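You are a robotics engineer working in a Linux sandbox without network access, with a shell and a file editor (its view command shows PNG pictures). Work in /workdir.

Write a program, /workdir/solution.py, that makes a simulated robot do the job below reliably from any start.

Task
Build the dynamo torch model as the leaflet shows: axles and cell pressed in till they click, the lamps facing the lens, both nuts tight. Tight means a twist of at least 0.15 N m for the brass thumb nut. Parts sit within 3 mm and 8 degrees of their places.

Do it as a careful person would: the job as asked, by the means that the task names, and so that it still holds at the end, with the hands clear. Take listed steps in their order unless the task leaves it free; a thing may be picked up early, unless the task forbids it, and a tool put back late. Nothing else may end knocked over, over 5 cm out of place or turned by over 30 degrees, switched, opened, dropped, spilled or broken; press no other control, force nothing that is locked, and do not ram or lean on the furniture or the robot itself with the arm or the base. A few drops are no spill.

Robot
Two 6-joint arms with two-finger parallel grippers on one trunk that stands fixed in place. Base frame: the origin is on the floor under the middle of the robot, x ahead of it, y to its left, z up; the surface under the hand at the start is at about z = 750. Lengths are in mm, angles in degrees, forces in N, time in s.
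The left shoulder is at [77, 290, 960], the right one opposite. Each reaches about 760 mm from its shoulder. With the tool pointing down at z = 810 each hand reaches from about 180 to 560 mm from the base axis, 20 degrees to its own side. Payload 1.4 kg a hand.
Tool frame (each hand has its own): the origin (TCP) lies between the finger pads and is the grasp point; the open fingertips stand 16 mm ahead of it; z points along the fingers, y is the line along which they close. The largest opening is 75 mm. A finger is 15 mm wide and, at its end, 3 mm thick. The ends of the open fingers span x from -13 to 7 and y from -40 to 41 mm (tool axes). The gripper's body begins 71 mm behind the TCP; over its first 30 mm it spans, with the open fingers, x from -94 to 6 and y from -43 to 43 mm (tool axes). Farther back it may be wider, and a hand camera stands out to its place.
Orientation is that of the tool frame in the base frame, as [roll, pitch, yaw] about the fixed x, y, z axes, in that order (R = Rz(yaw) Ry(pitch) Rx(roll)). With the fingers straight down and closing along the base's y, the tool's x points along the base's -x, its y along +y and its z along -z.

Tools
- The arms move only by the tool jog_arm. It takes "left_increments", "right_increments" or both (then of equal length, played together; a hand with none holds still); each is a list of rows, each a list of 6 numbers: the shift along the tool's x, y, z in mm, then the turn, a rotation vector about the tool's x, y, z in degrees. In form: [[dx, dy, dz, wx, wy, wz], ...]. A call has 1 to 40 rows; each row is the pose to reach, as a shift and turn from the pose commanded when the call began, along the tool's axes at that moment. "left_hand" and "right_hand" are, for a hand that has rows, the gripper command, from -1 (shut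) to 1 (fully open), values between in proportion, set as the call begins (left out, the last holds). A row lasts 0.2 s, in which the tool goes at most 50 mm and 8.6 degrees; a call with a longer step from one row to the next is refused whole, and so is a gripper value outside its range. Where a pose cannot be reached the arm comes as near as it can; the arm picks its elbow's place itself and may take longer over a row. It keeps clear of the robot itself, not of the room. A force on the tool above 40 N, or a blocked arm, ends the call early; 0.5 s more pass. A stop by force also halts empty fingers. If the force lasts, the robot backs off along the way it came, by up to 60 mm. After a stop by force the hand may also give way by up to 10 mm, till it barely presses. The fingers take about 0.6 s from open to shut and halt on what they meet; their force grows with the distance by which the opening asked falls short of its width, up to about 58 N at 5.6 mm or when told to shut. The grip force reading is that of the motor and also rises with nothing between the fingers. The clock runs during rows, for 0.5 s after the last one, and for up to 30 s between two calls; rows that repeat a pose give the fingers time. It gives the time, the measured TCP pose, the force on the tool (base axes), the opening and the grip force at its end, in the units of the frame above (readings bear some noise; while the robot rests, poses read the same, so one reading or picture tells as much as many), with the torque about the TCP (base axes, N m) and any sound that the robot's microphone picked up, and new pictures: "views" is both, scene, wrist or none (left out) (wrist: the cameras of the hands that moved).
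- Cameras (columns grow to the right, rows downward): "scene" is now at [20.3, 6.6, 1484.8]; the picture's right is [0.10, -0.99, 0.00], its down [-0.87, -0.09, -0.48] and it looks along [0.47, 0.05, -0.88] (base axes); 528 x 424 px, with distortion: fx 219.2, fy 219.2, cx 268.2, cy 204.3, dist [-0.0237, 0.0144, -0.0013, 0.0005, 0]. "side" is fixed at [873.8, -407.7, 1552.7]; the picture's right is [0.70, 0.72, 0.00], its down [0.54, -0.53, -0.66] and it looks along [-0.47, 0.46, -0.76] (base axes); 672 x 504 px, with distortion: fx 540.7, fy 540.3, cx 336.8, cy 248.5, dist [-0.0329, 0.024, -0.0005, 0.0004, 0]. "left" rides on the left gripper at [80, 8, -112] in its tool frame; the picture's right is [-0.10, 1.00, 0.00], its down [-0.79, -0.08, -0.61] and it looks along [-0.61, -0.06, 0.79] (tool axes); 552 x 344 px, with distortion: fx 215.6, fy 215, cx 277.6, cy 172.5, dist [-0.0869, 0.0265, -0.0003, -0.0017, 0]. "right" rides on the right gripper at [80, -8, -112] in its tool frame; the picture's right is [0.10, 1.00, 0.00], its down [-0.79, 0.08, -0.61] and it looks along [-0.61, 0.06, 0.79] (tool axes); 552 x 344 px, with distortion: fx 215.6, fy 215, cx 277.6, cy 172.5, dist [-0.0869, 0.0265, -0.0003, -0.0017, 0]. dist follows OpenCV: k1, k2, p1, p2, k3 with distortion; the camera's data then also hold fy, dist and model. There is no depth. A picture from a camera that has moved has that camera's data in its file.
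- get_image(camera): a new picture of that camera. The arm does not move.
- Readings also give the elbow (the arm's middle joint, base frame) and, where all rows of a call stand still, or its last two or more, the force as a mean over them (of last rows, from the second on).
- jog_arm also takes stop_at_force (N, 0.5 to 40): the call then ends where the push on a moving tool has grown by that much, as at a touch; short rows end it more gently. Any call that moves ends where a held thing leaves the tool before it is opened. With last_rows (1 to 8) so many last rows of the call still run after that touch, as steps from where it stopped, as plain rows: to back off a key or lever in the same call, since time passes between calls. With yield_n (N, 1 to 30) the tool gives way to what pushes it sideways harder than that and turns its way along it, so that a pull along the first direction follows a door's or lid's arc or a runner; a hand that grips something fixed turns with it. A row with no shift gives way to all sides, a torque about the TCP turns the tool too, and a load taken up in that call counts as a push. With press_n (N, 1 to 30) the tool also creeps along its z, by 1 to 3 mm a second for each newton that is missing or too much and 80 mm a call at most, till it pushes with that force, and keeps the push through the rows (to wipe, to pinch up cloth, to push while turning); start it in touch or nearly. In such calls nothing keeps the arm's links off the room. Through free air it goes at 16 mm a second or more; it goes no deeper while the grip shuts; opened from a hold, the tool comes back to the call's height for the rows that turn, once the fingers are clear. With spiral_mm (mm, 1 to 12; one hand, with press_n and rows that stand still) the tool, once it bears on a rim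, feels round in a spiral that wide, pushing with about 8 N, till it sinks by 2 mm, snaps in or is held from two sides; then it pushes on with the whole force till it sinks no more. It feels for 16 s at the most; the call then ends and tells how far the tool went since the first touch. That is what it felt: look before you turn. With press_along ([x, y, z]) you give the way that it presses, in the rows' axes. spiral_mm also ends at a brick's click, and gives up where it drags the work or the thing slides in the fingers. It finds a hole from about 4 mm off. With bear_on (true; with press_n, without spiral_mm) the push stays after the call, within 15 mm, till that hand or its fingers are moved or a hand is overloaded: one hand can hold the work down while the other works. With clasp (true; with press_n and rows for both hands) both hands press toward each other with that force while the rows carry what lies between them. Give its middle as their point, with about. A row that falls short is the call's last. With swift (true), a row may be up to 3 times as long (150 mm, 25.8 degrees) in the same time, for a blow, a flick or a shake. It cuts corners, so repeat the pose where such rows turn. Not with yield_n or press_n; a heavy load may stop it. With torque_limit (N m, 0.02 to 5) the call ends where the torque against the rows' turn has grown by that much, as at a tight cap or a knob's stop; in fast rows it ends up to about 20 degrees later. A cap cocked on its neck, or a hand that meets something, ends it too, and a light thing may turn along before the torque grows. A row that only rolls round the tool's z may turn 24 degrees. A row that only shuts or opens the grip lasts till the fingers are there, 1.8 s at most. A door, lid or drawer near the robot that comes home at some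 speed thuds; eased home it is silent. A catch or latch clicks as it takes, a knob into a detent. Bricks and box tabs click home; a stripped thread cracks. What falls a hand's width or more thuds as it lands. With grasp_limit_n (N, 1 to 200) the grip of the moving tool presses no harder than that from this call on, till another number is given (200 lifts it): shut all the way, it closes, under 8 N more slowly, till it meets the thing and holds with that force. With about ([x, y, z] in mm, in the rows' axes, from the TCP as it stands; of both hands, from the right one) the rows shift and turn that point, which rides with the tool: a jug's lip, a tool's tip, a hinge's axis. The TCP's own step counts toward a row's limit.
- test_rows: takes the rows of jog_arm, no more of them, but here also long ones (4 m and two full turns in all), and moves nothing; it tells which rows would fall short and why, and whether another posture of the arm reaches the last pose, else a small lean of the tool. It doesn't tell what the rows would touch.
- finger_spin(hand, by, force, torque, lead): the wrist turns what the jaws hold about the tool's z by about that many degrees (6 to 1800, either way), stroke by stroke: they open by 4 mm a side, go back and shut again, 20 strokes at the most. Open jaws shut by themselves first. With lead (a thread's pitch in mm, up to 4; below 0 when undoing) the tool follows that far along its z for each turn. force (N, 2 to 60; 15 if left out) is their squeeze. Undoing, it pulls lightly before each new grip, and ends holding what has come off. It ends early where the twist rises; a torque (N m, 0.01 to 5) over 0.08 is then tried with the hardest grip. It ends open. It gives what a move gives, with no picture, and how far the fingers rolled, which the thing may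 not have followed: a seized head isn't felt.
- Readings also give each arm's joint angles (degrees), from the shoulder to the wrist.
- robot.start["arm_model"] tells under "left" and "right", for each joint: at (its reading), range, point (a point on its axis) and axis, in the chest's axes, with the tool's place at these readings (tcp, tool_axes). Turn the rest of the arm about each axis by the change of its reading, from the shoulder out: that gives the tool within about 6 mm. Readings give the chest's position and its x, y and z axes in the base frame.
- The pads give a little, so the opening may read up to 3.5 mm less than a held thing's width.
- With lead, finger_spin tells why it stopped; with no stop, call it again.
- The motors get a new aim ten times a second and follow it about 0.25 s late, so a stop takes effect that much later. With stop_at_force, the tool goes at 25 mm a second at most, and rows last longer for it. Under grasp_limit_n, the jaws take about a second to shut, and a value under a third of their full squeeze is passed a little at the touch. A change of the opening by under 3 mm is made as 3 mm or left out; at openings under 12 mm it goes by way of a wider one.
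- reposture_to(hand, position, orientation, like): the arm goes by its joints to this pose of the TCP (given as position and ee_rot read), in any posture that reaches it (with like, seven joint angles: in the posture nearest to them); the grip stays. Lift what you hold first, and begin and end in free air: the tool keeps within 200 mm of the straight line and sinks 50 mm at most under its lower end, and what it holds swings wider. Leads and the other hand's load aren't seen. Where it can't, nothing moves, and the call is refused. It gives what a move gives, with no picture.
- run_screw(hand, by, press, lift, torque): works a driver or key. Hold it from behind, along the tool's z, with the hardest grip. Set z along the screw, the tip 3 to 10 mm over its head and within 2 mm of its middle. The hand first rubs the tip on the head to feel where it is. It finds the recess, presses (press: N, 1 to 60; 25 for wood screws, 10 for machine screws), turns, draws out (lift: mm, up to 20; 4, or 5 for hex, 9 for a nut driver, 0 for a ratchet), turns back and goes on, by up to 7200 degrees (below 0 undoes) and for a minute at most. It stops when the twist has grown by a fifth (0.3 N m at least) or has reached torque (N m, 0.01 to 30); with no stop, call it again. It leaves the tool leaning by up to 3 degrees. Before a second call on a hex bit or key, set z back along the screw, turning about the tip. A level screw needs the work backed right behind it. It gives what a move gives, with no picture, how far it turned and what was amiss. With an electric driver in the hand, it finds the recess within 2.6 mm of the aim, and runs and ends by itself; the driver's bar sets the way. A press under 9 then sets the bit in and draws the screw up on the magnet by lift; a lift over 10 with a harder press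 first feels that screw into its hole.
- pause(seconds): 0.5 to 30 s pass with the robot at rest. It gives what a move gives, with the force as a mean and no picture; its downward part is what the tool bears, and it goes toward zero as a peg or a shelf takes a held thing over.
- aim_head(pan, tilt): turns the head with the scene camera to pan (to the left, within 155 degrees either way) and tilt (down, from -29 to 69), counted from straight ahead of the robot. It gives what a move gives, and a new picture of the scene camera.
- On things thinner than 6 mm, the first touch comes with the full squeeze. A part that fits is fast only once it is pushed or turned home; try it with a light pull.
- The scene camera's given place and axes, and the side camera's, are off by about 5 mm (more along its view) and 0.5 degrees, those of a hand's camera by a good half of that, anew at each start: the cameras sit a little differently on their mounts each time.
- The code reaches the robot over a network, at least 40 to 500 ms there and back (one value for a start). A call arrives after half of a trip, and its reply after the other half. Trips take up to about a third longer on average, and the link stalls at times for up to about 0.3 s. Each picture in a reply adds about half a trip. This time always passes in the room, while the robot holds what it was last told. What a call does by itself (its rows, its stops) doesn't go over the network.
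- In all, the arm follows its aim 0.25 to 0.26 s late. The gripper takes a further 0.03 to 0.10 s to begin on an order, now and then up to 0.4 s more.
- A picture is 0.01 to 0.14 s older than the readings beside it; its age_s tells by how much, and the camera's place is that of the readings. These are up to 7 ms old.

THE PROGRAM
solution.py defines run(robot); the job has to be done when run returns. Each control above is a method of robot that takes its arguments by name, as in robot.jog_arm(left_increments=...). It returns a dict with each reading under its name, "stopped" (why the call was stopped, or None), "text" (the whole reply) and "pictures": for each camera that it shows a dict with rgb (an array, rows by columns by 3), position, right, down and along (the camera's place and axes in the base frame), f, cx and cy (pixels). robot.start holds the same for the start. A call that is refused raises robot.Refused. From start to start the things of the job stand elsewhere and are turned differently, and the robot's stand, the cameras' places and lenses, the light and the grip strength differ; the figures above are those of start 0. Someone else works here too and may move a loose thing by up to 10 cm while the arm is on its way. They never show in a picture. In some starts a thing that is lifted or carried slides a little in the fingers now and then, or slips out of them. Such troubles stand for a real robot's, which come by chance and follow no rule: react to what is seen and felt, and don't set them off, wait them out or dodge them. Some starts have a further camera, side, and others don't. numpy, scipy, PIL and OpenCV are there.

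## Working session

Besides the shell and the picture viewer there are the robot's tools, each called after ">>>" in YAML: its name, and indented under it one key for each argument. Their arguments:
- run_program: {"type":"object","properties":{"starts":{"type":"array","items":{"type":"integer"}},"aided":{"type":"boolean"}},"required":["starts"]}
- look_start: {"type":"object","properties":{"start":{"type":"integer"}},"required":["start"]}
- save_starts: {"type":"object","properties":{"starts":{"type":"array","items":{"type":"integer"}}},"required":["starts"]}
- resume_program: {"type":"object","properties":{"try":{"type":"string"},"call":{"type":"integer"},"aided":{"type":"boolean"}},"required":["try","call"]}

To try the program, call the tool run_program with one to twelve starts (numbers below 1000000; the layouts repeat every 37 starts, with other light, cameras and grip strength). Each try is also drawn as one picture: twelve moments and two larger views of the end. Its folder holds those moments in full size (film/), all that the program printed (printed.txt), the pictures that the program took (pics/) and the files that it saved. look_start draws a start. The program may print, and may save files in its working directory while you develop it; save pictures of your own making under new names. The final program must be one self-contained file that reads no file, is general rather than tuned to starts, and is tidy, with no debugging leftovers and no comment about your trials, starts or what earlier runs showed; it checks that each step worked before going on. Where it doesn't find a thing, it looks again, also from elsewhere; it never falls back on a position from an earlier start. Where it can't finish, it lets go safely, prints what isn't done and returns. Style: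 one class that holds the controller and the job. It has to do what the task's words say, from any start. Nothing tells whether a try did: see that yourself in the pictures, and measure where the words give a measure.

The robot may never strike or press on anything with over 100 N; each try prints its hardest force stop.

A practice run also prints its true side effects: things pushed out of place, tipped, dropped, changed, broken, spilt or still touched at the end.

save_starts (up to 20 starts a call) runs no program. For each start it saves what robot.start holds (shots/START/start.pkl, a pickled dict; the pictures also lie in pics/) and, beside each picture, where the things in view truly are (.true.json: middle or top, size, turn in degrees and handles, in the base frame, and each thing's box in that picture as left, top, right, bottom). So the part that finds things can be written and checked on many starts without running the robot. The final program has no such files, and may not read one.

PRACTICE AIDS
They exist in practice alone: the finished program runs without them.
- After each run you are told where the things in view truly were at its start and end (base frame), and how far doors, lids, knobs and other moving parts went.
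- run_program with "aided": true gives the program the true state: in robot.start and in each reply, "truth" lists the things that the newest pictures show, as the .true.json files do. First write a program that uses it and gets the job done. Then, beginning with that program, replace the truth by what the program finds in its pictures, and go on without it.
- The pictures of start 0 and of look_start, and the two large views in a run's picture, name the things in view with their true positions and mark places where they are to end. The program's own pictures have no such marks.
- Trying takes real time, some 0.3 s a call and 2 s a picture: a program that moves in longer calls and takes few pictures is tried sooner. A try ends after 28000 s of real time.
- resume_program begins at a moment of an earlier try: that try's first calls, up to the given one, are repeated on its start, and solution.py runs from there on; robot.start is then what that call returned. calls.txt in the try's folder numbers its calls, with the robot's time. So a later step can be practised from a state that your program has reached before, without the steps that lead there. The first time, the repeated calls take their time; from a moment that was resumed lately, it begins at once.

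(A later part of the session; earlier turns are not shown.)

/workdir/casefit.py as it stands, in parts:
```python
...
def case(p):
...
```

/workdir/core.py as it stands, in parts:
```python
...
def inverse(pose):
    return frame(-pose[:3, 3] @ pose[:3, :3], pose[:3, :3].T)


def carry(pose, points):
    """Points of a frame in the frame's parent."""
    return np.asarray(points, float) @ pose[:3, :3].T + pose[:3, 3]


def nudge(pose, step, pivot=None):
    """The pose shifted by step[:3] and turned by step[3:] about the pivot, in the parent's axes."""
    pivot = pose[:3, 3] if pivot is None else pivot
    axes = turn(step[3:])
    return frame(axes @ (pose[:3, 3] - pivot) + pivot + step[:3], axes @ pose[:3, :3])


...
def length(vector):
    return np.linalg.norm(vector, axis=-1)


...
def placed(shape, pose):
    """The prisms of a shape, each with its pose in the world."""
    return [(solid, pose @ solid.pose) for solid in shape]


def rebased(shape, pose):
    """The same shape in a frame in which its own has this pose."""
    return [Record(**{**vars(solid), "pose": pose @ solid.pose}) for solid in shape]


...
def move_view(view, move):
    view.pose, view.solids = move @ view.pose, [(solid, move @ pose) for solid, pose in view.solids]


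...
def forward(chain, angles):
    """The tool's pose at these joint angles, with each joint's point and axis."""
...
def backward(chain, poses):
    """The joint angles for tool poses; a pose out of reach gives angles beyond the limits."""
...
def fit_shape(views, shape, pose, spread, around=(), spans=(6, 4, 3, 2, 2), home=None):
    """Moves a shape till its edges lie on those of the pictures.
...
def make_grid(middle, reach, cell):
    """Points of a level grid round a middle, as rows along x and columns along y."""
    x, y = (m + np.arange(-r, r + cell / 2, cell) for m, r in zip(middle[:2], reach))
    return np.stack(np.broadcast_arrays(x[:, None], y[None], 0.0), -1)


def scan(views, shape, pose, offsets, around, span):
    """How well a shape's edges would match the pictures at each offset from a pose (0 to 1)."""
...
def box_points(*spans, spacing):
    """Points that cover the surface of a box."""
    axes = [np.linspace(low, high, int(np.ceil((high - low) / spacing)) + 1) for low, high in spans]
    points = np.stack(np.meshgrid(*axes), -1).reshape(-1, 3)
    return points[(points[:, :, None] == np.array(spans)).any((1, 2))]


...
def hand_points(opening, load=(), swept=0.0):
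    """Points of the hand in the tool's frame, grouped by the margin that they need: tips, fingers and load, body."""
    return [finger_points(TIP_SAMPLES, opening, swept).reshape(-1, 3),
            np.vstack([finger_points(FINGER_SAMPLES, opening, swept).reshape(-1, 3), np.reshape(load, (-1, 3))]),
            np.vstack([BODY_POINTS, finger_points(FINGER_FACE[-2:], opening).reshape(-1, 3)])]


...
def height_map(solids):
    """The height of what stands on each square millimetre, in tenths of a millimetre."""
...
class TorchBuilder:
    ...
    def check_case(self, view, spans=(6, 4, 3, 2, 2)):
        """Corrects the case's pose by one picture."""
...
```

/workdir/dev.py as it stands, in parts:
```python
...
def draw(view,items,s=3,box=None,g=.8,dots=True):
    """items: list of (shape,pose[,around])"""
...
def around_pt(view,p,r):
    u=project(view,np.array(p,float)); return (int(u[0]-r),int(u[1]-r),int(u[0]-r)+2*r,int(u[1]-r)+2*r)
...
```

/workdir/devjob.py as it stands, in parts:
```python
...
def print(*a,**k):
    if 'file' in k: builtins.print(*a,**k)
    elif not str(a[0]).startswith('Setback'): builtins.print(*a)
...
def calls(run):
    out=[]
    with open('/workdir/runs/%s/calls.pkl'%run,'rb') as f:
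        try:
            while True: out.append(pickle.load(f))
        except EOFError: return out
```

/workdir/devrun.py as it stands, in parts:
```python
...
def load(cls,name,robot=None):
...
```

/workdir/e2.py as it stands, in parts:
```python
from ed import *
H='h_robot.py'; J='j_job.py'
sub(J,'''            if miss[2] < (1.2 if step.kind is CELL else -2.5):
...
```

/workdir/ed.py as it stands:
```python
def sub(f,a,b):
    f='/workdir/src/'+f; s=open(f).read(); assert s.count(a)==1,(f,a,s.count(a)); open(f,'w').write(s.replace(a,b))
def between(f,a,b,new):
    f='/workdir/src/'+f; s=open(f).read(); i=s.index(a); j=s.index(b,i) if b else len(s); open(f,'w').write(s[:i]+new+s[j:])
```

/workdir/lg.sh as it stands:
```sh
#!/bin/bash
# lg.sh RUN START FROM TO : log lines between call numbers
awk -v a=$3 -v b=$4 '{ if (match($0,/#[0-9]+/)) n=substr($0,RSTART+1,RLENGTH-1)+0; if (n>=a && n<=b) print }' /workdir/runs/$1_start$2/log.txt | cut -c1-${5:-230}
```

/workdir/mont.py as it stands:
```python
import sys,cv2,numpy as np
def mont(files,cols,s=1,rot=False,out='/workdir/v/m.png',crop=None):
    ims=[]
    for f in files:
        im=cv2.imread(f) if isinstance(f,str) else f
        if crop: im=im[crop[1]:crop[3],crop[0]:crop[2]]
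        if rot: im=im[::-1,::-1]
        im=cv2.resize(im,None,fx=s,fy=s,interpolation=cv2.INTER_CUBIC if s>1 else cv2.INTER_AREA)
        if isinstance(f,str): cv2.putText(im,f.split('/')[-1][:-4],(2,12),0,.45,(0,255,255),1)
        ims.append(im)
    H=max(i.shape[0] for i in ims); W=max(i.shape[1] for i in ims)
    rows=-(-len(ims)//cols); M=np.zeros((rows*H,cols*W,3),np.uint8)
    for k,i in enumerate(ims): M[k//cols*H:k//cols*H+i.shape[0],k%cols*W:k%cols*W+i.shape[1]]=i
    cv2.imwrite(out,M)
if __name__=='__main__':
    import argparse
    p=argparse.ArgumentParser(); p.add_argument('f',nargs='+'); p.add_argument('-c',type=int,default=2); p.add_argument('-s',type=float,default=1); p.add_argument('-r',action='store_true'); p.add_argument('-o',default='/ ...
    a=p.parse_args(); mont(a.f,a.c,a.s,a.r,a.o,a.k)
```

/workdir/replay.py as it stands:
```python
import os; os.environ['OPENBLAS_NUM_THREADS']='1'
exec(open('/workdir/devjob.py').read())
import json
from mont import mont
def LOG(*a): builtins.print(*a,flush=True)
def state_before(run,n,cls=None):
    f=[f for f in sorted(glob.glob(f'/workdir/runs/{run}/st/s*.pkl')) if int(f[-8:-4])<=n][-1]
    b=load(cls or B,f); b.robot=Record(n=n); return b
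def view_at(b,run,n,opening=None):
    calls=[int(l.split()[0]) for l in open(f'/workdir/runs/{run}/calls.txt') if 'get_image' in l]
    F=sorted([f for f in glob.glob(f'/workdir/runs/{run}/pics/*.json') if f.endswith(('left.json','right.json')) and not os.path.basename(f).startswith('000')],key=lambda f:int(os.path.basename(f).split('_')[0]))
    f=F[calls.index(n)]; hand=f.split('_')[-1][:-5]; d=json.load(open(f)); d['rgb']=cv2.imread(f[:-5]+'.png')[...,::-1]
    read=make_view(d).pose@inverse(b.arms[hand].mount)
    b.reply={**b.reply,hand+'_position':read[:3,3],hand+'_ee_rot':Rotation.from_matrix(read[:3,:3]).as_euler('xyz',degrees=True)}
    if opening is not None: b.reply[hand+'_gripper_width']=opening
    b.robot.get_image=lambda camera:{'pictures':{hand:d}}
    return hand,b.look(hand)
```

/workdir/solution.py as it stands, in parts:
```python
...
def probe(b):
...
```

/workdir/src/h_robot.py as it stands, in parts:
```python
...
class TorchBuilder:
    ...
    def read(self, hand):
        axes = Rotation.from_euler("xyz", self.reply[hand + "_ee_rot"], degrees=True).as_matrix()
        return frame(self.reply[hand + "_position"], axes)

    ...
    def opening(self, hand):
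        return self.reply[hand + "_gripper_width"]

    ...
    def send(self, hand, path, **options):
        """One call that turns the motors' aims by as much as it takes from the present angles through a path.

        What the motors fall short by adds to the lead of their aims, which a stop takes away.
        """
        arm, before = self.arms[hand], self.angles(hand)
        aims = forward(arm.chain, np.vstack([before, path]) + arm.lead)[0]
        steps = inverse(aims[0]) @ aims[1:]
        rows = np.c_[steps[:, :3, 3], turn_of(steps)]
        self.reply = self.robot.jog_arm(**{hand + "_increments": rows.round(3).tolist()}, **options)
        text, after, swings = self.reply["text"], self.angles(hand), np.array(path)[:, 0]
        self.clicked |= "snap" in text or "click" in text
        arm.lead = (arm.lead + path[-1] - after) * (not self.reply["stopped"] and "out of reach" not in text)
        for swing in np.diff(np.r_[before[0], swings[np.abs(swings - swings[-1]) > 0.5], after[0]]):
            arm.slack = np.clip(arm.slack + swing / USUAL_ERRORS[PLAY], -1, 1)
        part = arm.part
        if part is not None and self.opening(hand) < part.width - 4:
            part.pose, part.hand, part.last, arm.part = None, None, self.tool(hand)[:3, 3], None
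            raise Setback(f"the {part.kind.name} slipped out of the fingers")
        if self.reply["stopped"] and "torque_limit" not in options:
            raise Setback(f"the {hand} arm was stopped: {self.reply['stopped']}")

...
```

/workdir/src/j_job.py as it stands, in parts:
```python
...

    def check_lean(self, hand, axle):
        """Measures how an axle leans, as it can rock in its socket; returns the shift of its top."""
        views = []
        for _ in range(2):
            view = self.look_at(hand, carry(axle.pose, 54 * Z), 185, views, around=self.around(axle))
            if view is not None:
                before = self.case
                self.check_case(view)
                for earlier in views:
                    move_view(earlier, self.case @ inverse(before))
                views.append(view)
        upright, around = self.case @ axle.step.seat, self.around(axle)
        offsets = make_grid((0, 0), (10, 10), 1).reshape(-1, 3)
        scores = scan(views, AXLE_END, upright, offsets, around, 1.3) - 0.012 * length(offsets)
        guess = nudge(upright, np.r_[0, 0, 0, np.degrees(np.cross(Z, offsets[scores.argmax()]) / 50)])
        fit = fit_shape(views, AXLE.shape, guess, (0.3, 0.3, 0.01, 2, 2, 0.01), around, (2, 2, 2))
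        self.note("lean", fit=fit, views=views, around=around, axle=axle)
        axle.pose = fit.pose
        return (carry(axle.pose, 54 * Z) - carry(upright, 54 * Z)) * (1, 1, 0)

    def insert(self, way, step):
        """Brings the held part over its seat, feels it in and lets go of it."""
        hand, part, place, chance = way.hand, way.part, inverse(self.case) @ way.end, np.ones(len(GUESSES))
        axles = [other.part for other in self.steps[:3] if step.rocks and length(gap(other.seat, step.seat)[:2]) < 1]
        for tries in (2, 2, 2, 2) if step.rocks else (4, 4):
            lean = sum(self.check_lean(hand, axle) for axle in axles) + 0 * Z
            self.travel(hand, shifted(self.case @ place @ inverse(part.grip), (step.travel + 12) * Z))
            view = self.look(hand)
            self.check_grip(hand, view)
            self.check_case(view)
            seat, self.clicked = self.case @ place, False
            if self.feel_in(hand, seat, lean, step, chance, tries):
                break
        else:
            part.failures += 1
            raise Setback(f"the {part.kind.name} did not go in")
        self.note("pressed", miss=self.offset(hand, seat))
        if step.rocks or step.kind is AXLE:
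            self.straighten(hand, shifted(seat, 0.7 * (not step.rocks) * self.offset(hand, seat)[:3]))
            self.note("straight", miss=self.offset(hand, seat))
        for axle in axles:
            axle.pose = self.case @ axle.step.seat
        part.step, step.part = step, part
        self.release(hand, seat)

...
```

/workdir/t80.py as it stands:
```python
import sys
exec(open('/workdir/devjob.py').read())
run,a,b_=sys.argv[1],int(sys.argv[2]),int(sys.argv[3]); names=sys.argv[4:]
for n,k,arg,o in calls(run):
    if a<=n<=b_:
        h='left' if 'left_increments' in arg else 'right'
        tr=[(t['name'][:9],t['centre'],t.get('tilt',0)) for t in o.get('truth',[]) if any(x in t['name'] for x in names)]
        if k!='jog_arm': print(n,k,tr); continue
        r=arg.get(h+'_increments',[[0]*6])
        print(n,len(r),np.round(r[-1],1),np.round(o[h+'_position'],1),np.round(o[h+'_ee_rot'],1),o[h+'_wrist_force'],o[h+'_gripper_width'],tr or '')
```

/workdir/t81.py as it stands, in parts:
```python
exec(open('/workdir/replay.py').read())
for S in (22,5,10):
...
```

```bash
cd /workdir; cat > t83.py <<'E'
exec(open('replay.py').read())
b=state_before('046_start23',5)
o=pickle.load(open('runs/046_start23/probe.pkl','rb'))
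maps=height_map(placed([STAND],np.eye(4))+placed(COLUMNS,np.eye(4)))
def boxd(P,lo,hi): return length(P-np.clip(P,lo,hi))
rows=[]
for h,p,t in o:
    if 'joint' in t and 'body' not in t: continue
    arm=b.arms[h]; q=backward(arm.chain,p); _,J,_=forward(arm.chain,q)
    cam=(p@arm.mount)[:3,3]; body=carry(p,box_points((-94,6),(-43,43),(-101,-71),spacing=10)); fing=carry(p,np.vstack(hand_points(75)[:2]))
    wr=np.array([J[3],J[4],J[5],(p@(-44,0,-120,1))[:3]])
    def ds(P): return boxd(P,STAND.low,STAND.high).min()
    def dc(P): return min((length(P[:,:2]-(x,y))-r+np.maximum(866-P[:,2],0)).min() for r,x,y in ((78,60,-300),(95,0,0),(78,60,300)))
    rows.append(('body' in t,h[0],p[:3,3].round(),q.round(),np.round([ds(cam[None]),ds(body),ds(fing),ds(wr),dc(cam[None]),dc(body),dc(fing),dc(wr)]),t[t.find('short by'):][:30]))
print('cam body fing wrist to stand | to columns')
for r in rows:
    if r[0]: print(*r)
A=np.array([r[4] for r in rows if not r[0]]); print(np.sort(A,0)[:8].T)
E
python t83.py
```

```text
cam body fing wrist to stand | to columns
True l [197. 180. 865.] [  8.   6. 138.  51.  64.  41.] [132.  59.   0. 127.  75.  63.  47. 132.] short by 10.0 mm and 1.0 degre
True l [236. 389. 793.] [-26. -11. 163.   9. 105.  62.] [47. 12.  0. 71. 79. 48. 91. 59.] short by 13.0 mm and 3.0 degre
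True l [196. 459. 854.] [-77.  16. 130.  56.  69.  64.] [137.  54.   0. 118. 150. 101.  77. 161.] short by 8.0 mm and 5.0 degree
True l [240. -29. 808.] [ 52.  21. 153. -50.  67. -10.] [ 50.  15.   8.  74. 217.  94.  80. 124.] short by 133.0 mm and 29.0 deg
True r [ 196. -221.  858.] [ 11.  -3. 140.  57.  87.  76.] [112.  70.   0. 129. 117.  52.  28. 109.] short by 26.0 mm and 2.0 degre
True r [210. -37. 802.] [ 56.  21. 122.  30.  74. -32.] [ 69.  16.   0.  89. 154.  86.  60. 137.] short by 25.0 mm and 6.0 degre
True r [ 219. -320.  820.] [-11. -17. 157.  34.  73. -72.] [35. 19.  0. 98. 88. 29. 22. 68.] short by 7.0 mm and 3.0 degree
True r [ 207. -419.  850.] [ -32.  -22.  153.   43.   84. -111.] [115.  48.   0. 110. 160.  32.  17.  69.] short by 6.0 mm and 4.0 degree
True r [ 287. -157.  794.] [ 18.   6. 169. -39.  61. -21.] [ 43.  40.  50.  94. 140. 108. 167.  52.] short by 83.0 mm and 21.0 degr
[[ 23.  25.  25.  28.  29.  29.  30.  30.]
 [ 12.  13.  15.  21.  21.  23.  25.  26.]
 [  0.   0.   0.   0.   0.   0.   0.   0.]
 [ 82.  82.  84.  87.  88.  90.  91.  94.]
 [ 29.  30.  30.  33.  34.  36.  37.  39.]
 [ 15.  16.  16.  17.  23.  25.  30.  31.]
 [-11.  -9.  -2.   3.   8.  12.  15.  16.]
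 [ 39.  51.  54.  54.  54.  55.  55.  56.]]
```

```bash
cd /workdir; cat >> t83.py <<'E'
print(sorted([r[3][2]-r[3][3] for r in rows if not r[0]])[-12:])
E
python t83.py | tail -1; cat t62.py; python t80.py 046_start29 683 700 zzz | cut -c1-160; ./lg.sh 046 29 660 760 170 | grep -v "peck\|slid"
```

```text
[np.float64(167.0), np.float64(167.0), np.float64(167.0), np.float64(171.0), np.float64(174.0), np.float64(184.0), np.float64(186.0), np.float64(187.0), np.float64(196.0), np.float64(200.0), np.float64(222.0), np.float64(229.0)]
import os; os.environ['OPENBLAS_NUM_THREADS']='1'
exec(open('/workdir/devjob.py').read())
def LOG(*a): pass
def trial(f):
    b=load(B,f); b.robot=Record(n=0); [setattr(p,'certain',True) for p in b.parts]; line='%s missing %s: '%(f.split('/')[1],[p.kind.name for p in b.missing()]); t=time.process_time()
    for step in b.steps:
        if b.missing(step.kind): continue
        out=[]; w=None
        for b.setbacks in range(5):
            try:
                for leg in range(6):
                    w=b.plan(step); G=grips_of(step.kind).poses[w.index]; out.append('%s%.1f(%.0f>%.0f)'%(w.hand[0],w.merit,angle_between((w.start@G)[:3,2],-Z),angle_between((w.end@G)[:3,2],-Z)))
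                    if w.seats: break
                    w.part.pose=w.end; w.part.level=w.part.certain=True
                break
            except Setback as e: out.append('X'); w=None
        if w is None: w=Record(part=[p for p in b.parts if p.kind is step.kind and p.step is None][0],merit=-9)
        if len(out)>1 or w.merit<3: line+=' | %s %s'%(step.kind.name,' '.join(out))
        w.part.pose=b.case@step.seat; w.part.step=step; step.part=w.part
    builtins.print(line,'%.0fs'%(time.process_time()-t),flush=True)
if __name__=='__main__':
    for st in sys.argv[1:]: trial(f'runs/016_start{st}/stock.pkl' if st.isdigit() else st)
683 1 [0. 0. 0. 0. 0. 0.] [ 278.4  499.9 1005.5] [-179.8    2.2 -139.8] [-1.2, -0.3, 0.3] 34.0 
684 31 [ 514.4 -475.7  168.3   12.7   22.4   36.5] [ 198.3 -194.   820.9] [-161.6  -14.5 -179.3] [-0.1, 0.2, 1.3] 34.0 
685 get_image []
686 3 [ 5.9  7.  14.  -0.3  0.3  0.1] [ 190.7 -190.5  807.5] [-162.   -14.9 -179.5] [1.1, -0.3, -0.1] 34.0 
687 1 [ 1.9 -1.1  1.1  0.1 -0.1  0. ] [ 188.1 -191.7  806.9] [-162.   -14.9 -179.7] [-0.9, 0.7, 0.6] 34.0 
688 5 [11.2  8.9 27.7  0.2 -0.1 -0.2] [ 169.8 -191.4  783.5] [-161.7  -15.2 -179.3] [0.1, -0.6, 0.0] 34.0 
689 1 [-0.6 -0.2  2.1 -0.2 -0.3  0.3] [ 170.9 -192.   782.9] [-161.6  -14.8 -179.3] [0.7, -0.2, 0.5] 34.0 
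690 1 [ 0.6  0.3  1.6 -0.3  0.1  0.2] [ 168.2 -192.4  781.5] [-161.9  -14.5 -179.6] [-0.3, 1.0, -0.6] 34.0 
691 1 [-1.7  0.  -0.5  0.   0.3 -0.2] [ 169.5 -192.8  780.9] [-162.1  -15.  -179.5] [0.2, 0.3, 1.2] 34.0 
692 1 [-1.5  0.5 -1.3  0.3 -0.2 -0.1] [ 170.5 -192.6  781.2] [-161.7  -14.9 -179.5] [0.3, -2.1, 0.9] 34.0 
693 1 [0. 0. 0. 0. 0. 0.] [ 170.5 -192.5  780.9] [-161.5  -15.  -179.6] [0.6, 0.0, 1.3] 23.8 
694 5 [-11.1  -8.6 -27.1  -0.   -0.1   0. ] [ 188.9 -190.4  801.3] [-162.4  -15.  -179.2] [-0.1, 0.9, -0.4] 23.8 
695 2 [-0.6  3.5  1.5 -0.5  0.4 -0.2] [ 187.9 -187.8  799.4] [-162.8  -15.1 -179.1] [-1.1, 0.3, -0.4] 23.8 
696 4 [  7.6  -8.4 -27.7  -0.    0.   -0. ] [ 188.9 -185.6  825.6] [-163.   -15.2 -179.1] [-0.7, -0.9, -1.3] 23.8 
697 18 [-276.7  276.7 -142.8    1.6   -1.9  -91.5] [467.1 122.7 808.6] [165.8 -16.1 -83.2] [1.1, -0.3, -0.5] 23.6 
698 get_image []
699 2 [-3.5  1.1  5.7  0.   0.  -0.2] [465.1 124.7 803.5] [165.7 -16.1 -83. ] [0.6, -0.5, -0.2] 23.6 
700 2 [-2.  -0.2  5.8  0.1  0.  -0.1] [462.8 124.4 795.7] [165.6 -15.9 -82.7] [-0.1, -0.7, -0.4] 23.6 
   #664 twists [0.15 0.19 0.27 0.33 0.25 0.33 0.22 0.38 0.32 0.31 0.3  0.2  0.21 0.15 0.24 0.21 0.25 0.37 0.41]
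   #668 verify m1.20 [ 0.2 -0.1 -0.2  0.   0.   0. ] []
02:58 #668 t1154 cpu46 STEP 18 nut try 0
#668 PLAN nut right RELAY1 (direct -0.2) merit 4.8 w24 pitch 22 -> 23 tcp [-12.   0.  14.] from [ 171. -188.  762.] to [ 421. -200.  772.] cpu 2.2
   #672 sight m0.39 [ 2.1 -3.1  0.  -0.   0.   0. ] []
#672 SETBACK the nut is no longer where it was
02:59 #675 t1170 cpu48 STEP 18 nut try 1
   #681 inspected nut m0.61 [ 180. -186.  762.] t90 flat
#681 PLAN nut left RELAY1 (direct -inf) merit 3.2 w24 pitch 21 -> 15 tcp [13.  0.  5.] from [ 187. -185.  762.] to [504. 240. 772.] cpu 2.2
   #685 sight m0.05 [ 2.2  1.3 -0.  -0.   0.   0. ] []
   #693 closed 23.8 57.7
#694 SETBACK no free way for the left arm
02:59 #696 t1214 cpu52 STEP 18 nut try 2
#696 PLAN nut left RELAY1 (direct -inf) merit 3.5 w24 pitch 21 -> 21 tcp [13.  0.  5.] from [ 187. -185.  762.] to [469. 134. 772.] cpu 2.1
   #718 inspected nut m0.69 [469. 129. 772.] t90 flat
#718 PLAN nut left RELAY1 (direct 1.8) merit 7.0 w24 pitch 0 -> 0 tcp [-13.   0.   9.] from [468. 136. 772.] to [220. 441. 772.] cpu 1.6
   #721 sight m0.60 [ 0.  -0.2  0.  -0.  -0.  -0. ] []
   #729 closed 23.2 58.5
   #748 inspected nut m0.70 [222. 448. 772.] t90 flat
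#748 PLAN nut left SEAT merit 2.0 w24 pitch 37 -> 53 tcp [-10.   0.  17.] from [220. 441. 772.] to [373.  85. 844.] cpu 0.6
   #751 sight m0.64 [-0.7  0.4 -0.   0.  -0.   0. ] []
   #756 closed 23.2 57.9
    ENGAGED 0
```

```bash
cd /workdir; awk '/STEP 17/{f=1} f' runs/046_start36/log.txt | cut -c1-190 | grep -v "jog_arm t.*torque_limit\|peck" | head -70; ./lg.sh 046 13 264 330 200 | grep "PLAN\|SETB" 
```

```text
02:43 #388 t619 cpu23 STEP 17 nut try 0
   #395 inspected nut m0.79 [ 216. -141.  758.] t180 flat
#395 PLAN nut left SEAT merit 3.7 w24 pitch 22 -> 22 tcp [-4.  0. 22.] from [ 386. -173.  760.] to [403. 251. 844.] cpu 0.2
   #399 sight m0.71 [ 0.9  1.3  0.   0.   0.  -0. ] []
    settle 8 [-0.6 -1.8  0.7 -0.3 -0.  -0. ]
   #412 closed 23.8 52.0
   #415 grip 0.71 n56 [ 0.8  0.1  0.   0.   0.1 -0. ] slid 0.75 
    ENGAGED 3
    slid [ 0.5  1.1  0.5 -0.1 -0.3 -0.1] [-0.6, 0.9, 6.4] load 3.7
   #453 pressed [ 0.5  1.1  0.5 -0.1 -0.3 -0.1] (-0.8, 0.3, 450)
   #457 verify m1.06 [-0.  -0.   1.   0.5 -0.1 -0. ] []
   #530 twists [0.2  0.19 0.37 0.29 0.32 0.29 0.2  0.19 0.27 0.2  0.22 0.09 0.16 0.17 0.2  0.32 0.37 0.42]
   #534 verify m1.39 [-0.   0.  -0.3  0.   0.   0. ] []
02:54 #534 t932 cpu27 STEP 18 nut try 0
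#534 PLAN nut left SEAT merit -inf w24 pitch 0 -> 180 tcp [-0.  0. -4.] from [ 216. -141.  765.] to [383.  60. 844.] cpu 7.8
#534 SETBACK no way to move the nut
02:54 #534 t932 cpu35 STEP 18 nut try 1
   #541 inspected nut m0.76 [ 216. -141.  758.] t180 flat
#541 PLAN nut left SEAT merit -inf w24 pitch 0 -> 180 tcp [-0.  0. -4.] from [ 216. -141.  766.] to [383.  60. 844.] cpu 7.9
#541 SETBACK no way to move the nut
02:54 #544 t973 cpu43 STEP 18 nut try 2
   #550 inspected nut m0.73 [ 217. -141.  758.] t180 flat
#550 PLAN nut left SEAT merit -inf w24 pitch 0 -> 180 tcp [-0.  0. -4.] from [ 217. -141.  765.] to [383.  60. 844.] cpu 8.1
#550 SETBACK no way to move the nut
02:55 #553 t996 cpu52 STEP 18 nut try 3
   #559 inspected nut m0.91 [ 216. -142.  758.] t180 flat
#559 PLAN nut left RELAY3 (direct -inf) merit 7.2 w24 pitch 8 -> 7 tcp [-2.  0. -5.] from [ 216. -142.  765.] to [ 269. -134.  775.] cpu 2.6
   #563 sight m0.40 [ 2.4 -0.8 -0.  -0.   0.   0. ] []
   #572 closed 23.8 51.7
   #575 grip 0.47 n53 [ 0.8 -0.1  0.1 -0.   0.1 -0. ] slid 0.54 
   #596 inspected nut m0.91 [ 267. -132.  768.] t180 flat
#596 PLAN nut right RELAY2 (direct -inf) merit 7.0 w24 pitch 0 -> 0 tcp [-0.  0. -4.] from [ 267. -132.  775.] to [ 299. -143.  775.] cpu 3.4
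   #599 sight m0.96 [-0.3  0.4 -0.   0.  -0.   0. ] []
   #603 closed 23.2 51.9
   #606 grip 0.34 n36 [-0.7  0.2  0.  -0.   0.   0. ] slid 0.44 [-0.3  0.2  0.9 -0.  -9.2 -0. ]
   #623 inspected nut m1.05 [ 300. -143.  767.] t180 flat
#623 PLAN nut left RELAY2 (direct -inf) merit 6.3 w24 pitch 8 -> 7 tcp [ 2.  0. -3.] from [ 300. -143.  775.] to [367. 457. 775.] cpu 2.9
   #627 sight m0.98 [ 1.3 -0.7  0.  -0.   0.  -0. ] []
   #631 closed 23.5 51.7
   #634 grip 0.49 n55 [-1.6  0.  -0.1  0.  -0.1 -0. ] slid 0.50 
   #654 inspected nut m0.89 [364. 457. 768.] t180 flat
#654 PLAN nut left RELAY1 (direct -inf) merit 2.7 w24 pitch 37 -> 52 tcp [-8.  0. -2.] from [364. 457. 775.] to [348. 480. 772.] cpu 1.9
   #657 sight m0.24 [ 0.3  4.7 -0.  -0.  -0.  -0. ] []
   #660 closed 23.0 51.8
   #663 grip 0.81 n77 [-0.6  0.1 -0.   0.   0.   0. ] slid 0.81 
#676 SETBACK the nut did not get to its seat
02:59 #679 t1212 cpu68 STEP 18 nut try 4
   #685 inspected nut m0.59 [346. 486. 772.] t90 flat
#685 PLAN nut left SEAT merit 3.0 w24 pitch 30 -> 60 tcp [-6.  0. 16.] from [348. 478. 772.] to [383.  60. 844.] cpu 0.8
   #688 sight m0.98 [-0.2  1.3 -0.   0.   0.  -0. ] []
   #691 closed 23.0 51.9
   #694 grip 0.61 n28 [-0.2 -0.4 -0.   0.   0.  -0. ] slid 0.61 
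    ENGAGED 0
    slid [ 0.7 -0.7  0.   0.2 -0.2  0.2] [-0.5, -1.4, 4.8] load 3.1
   #705 pressed [ 0.7 -0.7  0.   0.2 -0.2  0.2] (-0.4, 0.5, 702)
   #709 case 0.60 [-0.5 -0.9  0.1 -0.  -0.  -0.2]
   #709 verify m0.75 [ 0.  -0.2  1.2 -0.2  0.1  0. ] []
   #772 twists [0.12 0.15 0.14 0.23 0.2  0.26 0.26 0.24 0.34 0.38]
   #776 verify m1.08 [ 0.2 -0.1 -0.6  0.   0.  -0. ] []
END #778 t1459 cpu72 rss236
#264 PLAN flywheel left RELAY1 (direct -0.9) merit 2.3 w54 pitch 18 -> 38 tcp [-9.  0. 20.] from [572. 303. 757.] to [511. 330. 760.] cpu 2.9
#265 SETBACK no free way for the left arm
#274 PLAN flywheel left RELAY1 (direct -0.4) merit 3.2 w54 pitch 22 -> 38 tcp [-8.  0. 19.] from [572. 303. 757.] to [402. 372. 760.] cpu 1.4
#275 SETBACK no free way for the left arm
#284 PLAN flywheel left RELAY1 (direct 0.8) merit 4.4 w54 pitch 17 -> 38 tcp [-9.  0. 20.] from [572. 303. 758.] to [412. 401. 760.] cpu 1.4
#285 SETBACK no free way for the left arm
#294 PLAN flywheel left RELAY1 (direct 0.5) merit 4.3 w54 pitch 17 -> 38 tcp [ 6.  0. -5.] from [576. 303. 769.] to [363. 462. 772.] cpu 1.4
#295 SETBACK no free way for the left arm
#304 PLAN flywheel left RELAY1 (direct 2.0) merit 6.8 w54 pitch 17 -> 38 tcp [ 9.  0. -8.] from [577. 303. 768.] to [472. 391. 772.] cpu 1.7
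#305 SETBACK no free way for the left arm
#314 PLAN flywheel left RELAY1 (direct 1.5) merit 6.2 w54 pitch 17 -> 38 tcp [ 8.  0. -7.] from [576. 303. 769.] to [263. 463. 772.] cpu 1.7
#315 SETBACK no free way for the left arm
#320 PLAN yellow gear left SEAT merit 5.4 w22 pitch 0 -> 0 tcp [ 0.  0. 26.] from [559. 402. 760.] to [411. 212. 810.] cpu 0.1
```

```bash
cd /workdir; cat src/c_fit.py; cat src/e_find.py | head -70
```

```text
# ---------------------------------------------------------------- fitting shapes to pictures

def shade(solids, which, normal):
    """The colours that hit surfaces should show; NaN where that can't be told, as on bright metal."""
    table = np.array([COLOURS[solid.colour] for solid, _ in solids] + [COLOURS["table"]], float)
    upward = np.where(which < 0, 1.0, np.clip(normal[:, 2], 0, 1))
    return table[which] * (0.5 + 0.5 * upward)[:, None]


def find_edges(view, shape, pose, around=(), most=500):
    """The edge points of a shape that should show in a view, with the colour step expected across each."""
    eye, own = view.pose[:3, 3], placed(shape, pose)
    found = [outline_points(solid, place, eye) for solid, place in own]
    points, tangents = np.vstack([f[0] for f in found]), np.vstack([f[1] for f in found])
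    pixels = project(view, points)
    run = project(view, points + tangents) - pixels
    keep = np.flatnonzero(in_sight(view, pixels, 4) & (length(run) > 0.15))
    keep = keep[::max(1, len(keep) // (2 * most))]
    points, tangents, pixels, run = points[keep], tangents[keep], pixels[keep], run[keep]
    across = unit(run)[:, ::-1] * (1, -1)
    solids = own + list(around) + view.solids
    rays = rays_of(view, np.vstack([pixels - 0.8 * across, pixels, pixels + 0.8 * across]))
    reach, which, normal = cast(solids, eye, rays)
    colours = shade(solids, which, normal).reshape(3, -1, 3)
    reach, which = reach.reshape(3, -1), which.reshape(3, -1)
    distance = length(points - eye)
    mine = (which >= 0) & (which < len(own))
    covered = (reach[1] < distance - 0.8) | (~mine & (reach < distance - 4)).any(0)
    step = colours[2] - colours[0]
    unknown = np.isnan(step).any(1)
    strength = np.where(unknown, 0.3, length(np.nan_to_num(step)) / (length(np.nan_to_num(colours).sum(0)) / 3 + 30))
    normal = normal.reshape(3, -1, 3)
    crease = (which[0] != which[2]) | ((normal[0] * normal[2]).sum(1) < 0.7)
    mirrored = (np.isnan(colours[..., 0]) & (normal[..., 2] < 0.5))[::2].any(0) & (mine[0] != mine[2])
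    keep = ~covered & (strength > 0.12) & (mine[0] | mine[2]) & crease
    return Record(view=view, points=carry(inverse(pose), points[keep]), tangents=tangents[keep] @ pose[:3, :3],
                  step=unit(np.nan_to_num(step[keep])), unknown=unknown[keep],
                  weight=(np.minimum(length(run), 1.5) * np.where(mirrored, 0.4, 1))[keep])


def measure_edges(edges, pose, span):
    """For each edge point: its normal in the picture, and the contrast along it from -span to span pixels."""
    view, points = edges.view, carry(pose, edges.points)
    pixels = project(view, points)
    along = unit(project(view, points + edges.tangents @ pose[:3, :3].T) - pixels)
    across = along[:, ::-1] * (1, -1)
    offsets = np.arange(-2 * span - 2, 2 * span + 3) / 2
    line = pixels[:, None] + across[:, None] * offsets[:, None]
    profile = sum(sample(view, line + k * along[:, None]) for k in (-1, 0, 1)) / 3
    step = profile[:, 4:] + profile[:, 3:-1] - profile[:, 1:-3] - profile[:, :-4]
    level = length(profile[:, 2:-2].mean(1))[:, None] + 60
    contrast = np.where(edges.unknown[:, None], length(step), (step * edges.step[:, None]).sum(2)) / (2 * level)
    return points, across, contrast * in_sight(view, line[:, 2:-2], 1)


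def edge_offsets(contrast, span):
    """The likeliest edge in each contrast profile: its offset in pixels and how clear it is (0 to 1)."""
    offsets = np.arange(-2 * span + 1, 2 * span) / 2
    middle = contrast[:, 1:-1]
    peak = (middle >= contrast[:, :-2]) & (middle > contrast[:, 2:])
    merit = np.where(peak, np.minimum(middle, 0.1 + 0.4 * middle), 0) * np.exp(-(offsets / span) ** 2)
    best, rows = merit.argmax(1), np.arange(len(contrast))
    a, b, c = (contrast[rows, best + k] for k in range(3))
    shift = np.clip(0.25 * (a - c) / np.minimum(a - 2 * b + c, -1e-6), -0.25, 0.25)
    return offsets[best] + shift, np.clip((b - 0.02) / 0.08, 0, 1) * (merit[rows, best] > 0)


def pixel_jacobian(view, points, across, pivot):
    """How far the points move along their normals in the picture for a nudge about the pivot."""
    pixels = project(view, points)
    shift = np.stack([((project(view, points + 0.1 * axis) - pixels) * across).sum(1) * 10 for axis in (X, Y, Z)], 1)
    return np.c_[shift, np.radians(np.cross(points - pivot, shift))]


def fit_shape(views, shape, pose, spread, around=(), spans=(6, 4, 3, 2, 2), home=None):
    """Moves a shape till its edges lie on those of the pictures.

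    spread is how far it may be from home, as six standard deviations or as a covariance of the nudge.
    The result holds the pose, the share of edges that were found, and that share in the weakest direction.
    """
    home = pose if home is None else home
    spread = np.asarray(spread, float)
    prior = np.linalg.inv(spread) if spread.ndim == 2 else np.diag(spread ** -2.0)
    result = Record(pose=pose, share=0.0, weakest=0.0, count=0)
    edge_sets, drift = [], np.inf
    for span in spans:
        if drift > 1.5:
            edge_sets, drift = [find_edges(view, shape, pose, around) for view in views], 0.0
            edge_sets = [edges for edges in edge_sets if len(edges.points) > 3]
            if not edge_sets:
                return result
        rows, misses, clear, weights = [], [], [], []
        for edges in edge_sets:
            points, across, contrast = measure_edges(edges, pose, span)
            miss, clarity = edge_offsets(contrast, span)
            rows.append(pixel_jacobian(edges.view, points, across, pose[:3, 3]))
            misses.append(miss)
            clear.append(clarity)
            weights.append(edges.weight)
        rows, misses, clear, weights = np.vstack(rows), *map(np.concatenate, (misses, clear, weights))
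        step, pull = np.zeros(6), prior @ gap(home, pose)
        for scale in np.geomspace(span, max(0.6, span / 4), 6):
            weight = weights * clear / (1 + ((misses - rows @ step) / scale) ** 2) ** 2
            information = (rows * weight[:, None]).T @ rows
            step = np.linalg.solve(information + prior, rows.T @ (weight * misses) + pull)
        pose = nudge(pose, step)
        drift += np.abs(rows @ step).max()
        found = weights * clear * np.exp(-((misses - rows @ step) / 1.2) ** 2)
        share, shifts = found.sum() / weights.sum(), rows[:, :3]
        shown, due = ((shifts.T * w) @ shifts + 0.03 * w @ length(shifts) ** 2 * np.eye(3) for w in (found, weights))
        result = Record(pose=pose, share=share, weakest=np.linalg.eigvals(np.linalg.solve(due, shown)).real.min(),
                        count=found.sum())
    return result


# ---------------------------------------------------------------- finding things

def make_grid(middle, reach, cell):
    """Points of a level grid round a middle, as rows along x and columns along y."""
    x, y = (m + np.arange(-r, r + cell / 2, cell) for m, r in zip(middle[:2], reach))
    return np.stack(np.broadcast_arrays(x[:, None], y[None], 0.0), -1)


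def scan(views, shape, pose, offsets, around, span):
    """How well a shape's edges would match the pictures at each offset from a pose (0 to 1)."""
    total, weight = np.zeros(len(offsets)), 1e-6
    for view in views:
        edges = find_edges(view, shape, pose, around, 25)
        if len(edges.points) < 4:
            continue
        points = carry(pose, edges.points)
        run = project(view, points + edges.tangents @ pose[:3, :3].T) - project(view, points)
        across, pixels = span * unit(run)[:, ::-1] * (1, -1), project(view, points + offsets[:, None])
        ahead, behind = sample(view, pixels + across), sample(view, pixels - across)
        step = np.where(edges.unknown, 0.7 * length(ahead - behind), ((ahead - behind) * edges.step).sum(-1))
        contrast = np.clip(step / (length(ahead + behind) / 2 + 60) / 0.2, -0.5, 1)
        total += (contrast * in_sight(view, pixels)) @ edges.weight
        weight += edges.weight.sum()
    return total / weight


def find_oblong(evidence, grid, halves, yaws):
    """The level pose of the oblong that has most evidence along the inside of its rim and least along the outside."""
    cell = grid[1, 0, 0] - grid[0, 0, 0]
    window, guesses = make_grid((0, 0), [cell * (length(halves) // cell + 6)] * 2, cell), []
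    for yaw in yaws:
        beyond = (np.abs(window @ turn(Z * yaw))[..., :2] - halves).max(-1)
        band = (-np.clip(beyond / cell, -1, 1) * (np.abs(beyond) < 28)).astype(np.float32)
        score = cv2.filter2D(evidence.astype(np.float32), -1, band, borderType=cv2.BORDER_CONSTANT)
        guesses.append((score.max(), *grid.reshape(-1, 3)[score.argmax(), :2], yaw))
    _, x, y, yaw = max(guesses)
    return flat(x, y, BOARD_TOP, yaw)


def find_case(views, around, spread):
    """The best fit of the case anywhere in the pictures, found by its blue tray."""
    grid, blue = make_grid((420, 80), (360, 600), 6) + Z * (BOARD_TOP + FLOOR), 0
    for view in views:
        pixels = project(view, grid)
        red, _, bluish = np.moveaxis(sample(view, pixels), -1, 0)
        blue += in_sight(view, pixels) * np.where(bluish > 1.45 * red + 6, 1, -0.3)
    tray = find_oblong(blue, grid, (146, 55), np.arange(0, 180, 4.0))
    poses = [tray @ flat(0, 0, 0, half) @ frame((0, -12.4, 0)) for half in (0, 180)]
    return max((fit_shape(views, CASE, pose, spread, around, (14, 10, 8, 6, 4, 3, 2, 2)) for pose in poses),
               key=lambda fit: fit.share)


def find_board(view, around):
    """The best fit of the wooden board on the white table."""
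    grid = make_grid((420, 80), (330, 660), 6) + Z * BOARD_TOP
    pixels = project(view, grid)
    colours = sample(view, pixels) + 1
    warmth = np.log(colours[..., 0] / colours[..., 2])
    bright = in_sight(view, pixels) & (colours[..., 0] > 0.6 * np.percentile(colours[..., 0], 80))
    wooden = np.clip((warmth - np.percentile(warmth[bright], 20) - 0.12) / 0.08, -1, 1)
    pose = find_oblong(wooden * bright, grid, (170, 378), np.arange(-20, 21, 2.0)) @ frame((-7, 0, 0))
    return fit_shape([view], BOARD, pose, (5, 5, 0.01, 0.01, 0.01, 1), around, (3, 2, 2))
```

```bash
cd /workdir; python - <<'E'
exec(open('ed.py').read())
between('j_job.py','    def check_lean(self, hand, axle):','    def insert(self, way, step):','''    def look_with_case(self, views, view):
        """Adds a picture to earlier ones, which move along as it corrects the case's pose."""
        before = self.case
        self.check_case(view)
        for earlier in views:
            move_view(earlier, self.case @ inverse(before))
        views.append(view)

    def check_lean(self, hand, axle):
        """Measures how an axle leans, as it can rock in its socket; returns the shift of its top.

        The bright steel mirrors what is near it, so the parts that lean with the axle give the first guess.
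        """
        views = []
        for _ in range(2):
            view = self.look_at(hand, carry(axle.pose, 54 * Z), 185, views, around=self.around(axle))
            if view is not None:
                self.look_with_case(views, view)
        upright, around = self.case @ axle.step.seat, self.around(axle)
        others = [item for item in around if length(gap(item[1], upright)[:2]) > 1]
        stack = [solid for other, pose in around if length(gap(pose, upright)[:2]) <= 1
                 for solid in rebased([other], inverse(upright) @ pose)]
        offsets = make_grid((0, 0), (10, 10), 1).reshape(-1, 3)
        scores = scan(views, AXLE_END, upright, offsets, around, 1.3) - 0.012 * length(offsets)
        guesses = [axle.pose, nudge(upright, np.r_[0, 0, 0, np.degrees(np.cross(Z, offsets[scores.argmax()]) / 50)])]
        rough = max((fit_shape(views, AXLE.shape + stack, guess, (0.3, 0.3, 0.01, 3, 3, 0.01), others, (3, 2, 2))
                     for guess in guesses), key=lambda fit: fit.share)
        fit = fit_shape(views, AXLE.shape, rough.pose, (0.3, 0.3, 0.01, 1, 1, 0.01), around, (2, 2))
        self.note("lean", fit=fit, views=views, around=around, axle=axle, rough=rough, guesses=guesses)
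        axle.pose = fit.pose
        return (carry(axle.pose, 54 * Z) - carry(upright, 54 * Z)) * (1, 1, 0)

''')
sub('j_job.py','''                before = self.case
                self.check_case(view)
                for earlier in views:
                    move_view(earlier, self.case @ inverse(before))
                views.append(view)
            fit = refine''','''                self.look_with_case(views, view)
            fit = refine''')
E
cat > t84.py <<'E'
exec(open('replay.py').read())
import re
out=[]
class D(B):
    def save(s,**k): pass
    def look_at(s,hand,*a,**k): return view_at(s,s.run,s.queue.pop(0),s.width)[1]
    def note(s,what,**f):
        if what!='lean': return
        f=Record(**f); up=carry(s.case@f.axle.step.seat,54*Z); t=lambda p:(carry(p,54*Z)-up)[:2]
        s.res=(t(f.fit.pose),f.fit.share,t(f.rough.pose),f.rough.share); s.f=f
for S in sys.argv[1:]:
    run='046_start'+S; C=calls(run); last=None
    for l in open(f'runs/{run}/log.txt'):
        m=re.search(r'#(\d+) lean (\S+) \[(.*?)\] tilt (\S+) (.*)',l)
        if not m: continue
        n=int(m[1]); old=np.array(m[3].split(),float)
        f=[f for f in sorted(glob.glob(f'runs/{run}/st/s*.pkl')) if int(f[-8:-4])<=n][-1]
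        if f!=last: b=load(D,f); b.robot=Record(n=n); last=f
        ims=[c[0] for c in C if c[1]=='get_image' and c[0]<=n][-2:]
        b.run,b.queue=run,ims; hand=[h for h in HANDS if b.arms[h].part][0]; b.width=b.opening(hand); part=b.arms[hand].part
        step=[s for s in b.steps if s.kind is part.kind][0]
        axle=[o.part for o in b.steps[:3] if length(gap(o.seat,step.seat)[:2])<1][0]
        b.check_lean(hand,axle); d=length(b.res[0]-old)
        print(S,n,part.kind.name,'old',old,m[2],'new',b.res[0].round(1),'%.2f'%b.res[1],'rough',b.res[2].round(1),'%.2f'%b.res[3],m[5],'<<<<' if d>1 else '')
        if d>1:
            top=carry(b.f.fit.pose,54*Z)
            for k,v in enumerate(b.f.views):
                rr=max(8,int(25*215/length(v.pose[:3,3]-top))); cv2.imwrite(f'v/l_{S}_{n}_{k}.png',draw(v,[(AXLE.shape,b.f.fit.pose,b.f.around)],100/rr,around_pt(v,top-15*Z,rr)))
E
rm -f v/l_*; (python t84.py 0 4 5 7 > /tmp/a.txt 2>&1 & python t84.py 10 13 17 23 > /tmp/b.txt 2>&1; wait); cat /tmp/a.txt /tmp/b.txt | cut -c1-150
```

```text
0 126 coil old [ 1.06 -0.69] 0.75 new [ 1.  -0.7] 0.75 rough [ 1.  -0.7] 0.75 [] 
0 165 black pinion old [0.36 1.14] 0.71 new [0.3 1.1] 0.71 rough [0.3 1.1] 0.71 [0] 
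0 213 lever old [-0.54 -0.27] 0.67 new [ 0.3 -0.1] 0.64 rough [ 0.3 -0.1] 0.64 [0] 
0 250 flywheel old [ 0.28 -1.1 ] 0.71 new [ 0.4 -1. ] 0.72 rough [ 0.8 -0.7] 0.78 [] 
0 310 flywheel old [-1.38 -3.89] 0.73 new [ 0.5 -0.3] 0.39 rough [ 0.2 -0.8] 0.79 [] <<<<
0 336 flywheel old [-1.08 -2.91] 0.74 new [-1.  -2.8] 0.73 rough [-1.  -2.7] 0.85 [] 
0 396 flywheel old [-2.64  0.7 ] 0.73 new [-2.7  0.5] 0.73 rough [-2.3  0.1] 0.82 [] 
0 488 flywheel old [-0.82 -3.76] 0.58 new [ 0.5 -0.8] 0.42 rough [ 0.3 -0.3] 0.72 [] <<<<
4 124 coil old [ 0.11 -0.94] 0.71 new [ 0.2 -0.9] 0.70 rough [ 0.2 -0.9] 0.70 [1] 
4 146 coil old [ 0.31 -0.49] 0.77 new [ 0.4 -0.6] 0.77 rough [ 0.4 -0.6] 0.78 [1] 
4 213 black pinion old [0.37 0.71] 0.67 new [0.5 0.9] 0.69 rough [0.5 0.8] 0.68 [0] 
4 257 lever old [-0.68 -0.23] 0.75 new [-0.7 -0.2] 0.76 rough [-0.7 -0.2] 0.76 [] 
4 295 flywheel old [0.93 0.15] 0.77 new [ 1.1 -0.1] 0.78 rough [ 0.9 -0.8] 0.73 [1] 
4 356 flywheel old [-3.03 -2.07] 0.76 new [-2.9 -2. ] 0.76 rough [-2.4 -1.2] 0.66 [5] 
4 419 flywheel old [-2.57 -1.99] 0.76 new [-2.3 -1.9] 0.76 rough [-1.9 -1.4] 0.69 [5] 
4 445 flywheel old [ 0.87 -3.21] 0.77 new [ 0.7 -2.5] 0.54 rough [ 0.6 -1. ] 0.69 [4] 
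5 178 coil old [0.43 0.08] 0.68 new [0.5 0.2] 0.69 rough [0.5 0.2] 0.69 [1] 
5 283 black pinion old [ 0.49 -0.45] 0.66 new [ 0.6 -0.6] 0.67 rough [ 0.6 -0.5] 0.65 [0] 
5 323 lever old [ 0.47 -0.05] 0.63 new [0.5 0.3] 0.64 rough [0.5 0.2] 0.65 [] 
5 360 flywheel old [ 0.61 -0.09] 0.83 new [ 0.6 -0.1] 0.82 rough [ 0.7 -0.2] 0.82 [0] 
5 397 yellow gear old [ 0.14 -0.27] 0.68 new [ 0.1 -0.4] 0.66 rough [ 0.2 -0.7] 0.60 [0] 
5 432 white pinion old [-3.91  4.46] 0.53 new [1.3 0. ] 0.65 rough [ 1.3 -0.3] 0.71 [0] <<<<
5 456 white pinion old [0.35 0.79] 0.58 new [1.4 0.5] 0.67 rough [1.2 0.1] 0.78 [0] <<<<
5 479 white pinion old [1.3 1. ] 0.68 new [1.6 0.7] 0.67 rough [ 1.3 -0. ] 0.76 [1] 
7 115 coil old [0.76 0.11] 0.65 new [0.7 0.1] 0.65 rough [0.7 0.1] 0.65 [0] 
7 153 black pinion old [-0.04  0.45] 0.69 new [-0.3 -0.6] 0.73 rough [-0.3 -0.7] 0.73 [1] <<<<
7 211 lever old [-0.02  0.88] 0.52 new [-0.9  3.2] 0.54 rough [-0.9  2.9] 0.52 [] <<<<
7 256 flywheel old [ 0.64 -0.02] 0.71 new [0.6 0. ] 0.71 rough [ 0.7 -0. ] 0.68 [1] 
7 280 flywheel old [0.11 0.98] 0.77 new [0.1 1.1] 0.77 rough [0.2 0.8] 0.67 [2] 
7 391 yellow gear old [ 0.26 -0.35] 0.73 new [ 0.2 -0.3] 0.74 rough [ 0.  -0.2] 0.65 [1] 
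7 414 yellow gear old [-0.49 -1.56] 0.69 new [-0.6 -1. ] 0.67 rough [-0.6 -0.7] 0.60 [1] 
7 451 white pinion old [0.27 0.3 ] 0.70 new [0.3 0.2] 0.69 rough [0.1 0. ] 0.77 [1] 
10 134 coil old [0.67 0.17] 0.77 new [0.6 0.2] 0.78 rough [0.6 0.1] 0.78 [] 
10 176 black pinion old [-0.23  1.37] 0.65 new [-0.3  0.9] 0.70 rough [-0.3  0.9] 0.70 [0] 
10 242 lever old [1.16 0.46] 0.68 new [1.1 0.5] 0.71 rough [1.1 0.5] 0.71 [1] 
10 279 flywheel old [ 0.71 -0.12] 0.76 new [ 0.8 -0.2] 0.76 rough [ 1.  -0.6] 0.75 [] 
10 316 yellow gear old [ 2.33 -0.81] 0.73 new [ 1.8 -0.5] 0.67 rough [ 1.4 -0.2] 0.61 [2] 
10 355 white pinion old [-4.9  6.1] 0.59 new [-0.4 -0. ] 0.71 rough [-0.3  0.2] 0.85 [] <<<<
10 379 white pinion old [-0.09 -0.7 ] 0.70 new [-0.2 -0.1] 0.74 rough [-0.2 -0. ] 0.86 [] 
10 403 white pinion old [1.44 0.26] 0.71 new [1.3 0.2] 0.68 rough [0.9 0. ] 0.84 [] 
13 136 coil old [-0.18 -0.05] 0.71 new [-0.1 -0.1] 0.70 rough [-0.2 -0. ] 0.71 [] 
13 174 black pinion old [1.25 0.23] 0.68 new [1.4 0.3] 0.68 rough [1.3 0.2] 0.68 [1] 
13 211 lever old [-0.43  0.04] 0.68 new [-0.3 -0.1] 0.69 rough [-0.3 -0.1] 0.70 [1] 
13 234 lever old [0.15 0.92] 0.64 new [ 0.8 -0.3] 0.68 rough [ 0.8 -0.3] 0.66 [0] <<<<
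13 337 yellow gear old [ 1.34 -0.58] 0.76 new [ 1.4 -0.6] 0.76 rough [ 1.2 -0.5] 0.59 [1] 
17 162 coil old [0.34 0.14] 0.59 new [ 0.2 -1.2] 0.62 rough [ 0.2 -1.2] 0.62 [] <<<<
17 244 black pinion old [-3.62  2.04] 0.73 new [-3.6  2.1] 0.73 rough [-3.6  2.1] 0.73 [6] 
17 313 lever old [-0.97  0.19] 0.72 new [-1.   0.3] 0.71 rough [-1.   0.3] 0.71 [1] 
17 354 flywheel old [0.37 0.41] 0.74 new [0.3 0.3] 0.75 rough [-0.   0.1] 0.72 [] 
17 394 yellow gear old [0.12 0.01] 0.65 new [0.2 0. ] 0.65 rough [0.4 0.3] 0.62 [0] 
17 428 white pinion old [-2.67  5.31] 0.62 new [ 0.5 -0.7] 0.65 rough [ 0.2 -1.2] 0.79 [] <<<<
17 453 white pinion old [-5.44 -1.92] 0.37 new [0.9 0.4] 0.50 rough [ 0.1 -0.4] 0.70 [] <<<<
17 476 white pinion old [-5.62 -2.26] 0.41 new [-0.3 -0.3] 0.47 rough [-0.3 -0.7] 0.72 [] <<<<
17 499 white pinion old [-5.82 -2.19] 0.39 new [ 0.1 -0.1] 0.47 rough [-0.4 -0.6] 0.72 [] <<<<
17 548 white pinion old [0.29 0.29] 0.72 new [0.2 0.3] 0.72 rough [0.3 0.2] 0.81 [] 
17 571 white pinion old [0.77 1.17] 0.71 new [0.6 0.4] 0.65 rough [0.2 0.1] 0.83 [] 
Traceback (most recent call last):
  File "/workdir/t84.py", line 23, in <module>
    b.check_lean(hand,axle); d=length(b.res[0]-old)
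    ~~~~~~~~~~~~^^^^^^^^^^^
  File "/workdir/core.py", line 2052, in check_lean
    view = self.look_at(hand, carry(axle.pose, 54 * Z), 185, views, around=self.around(axle))
  File "/workdir/t84.py", line 6, in look_at
    def look_at(s,hand,*a,**k): return view_at(s,s.run,s.queue.pop(0),s.width)[1]
                                       ~~~~~~~^^^^^^^^^^^^^^^^^^^^^^^^^^^^^^^^
  File "<string>", line 12, in view_at
ValueError: 172 is not in list
```

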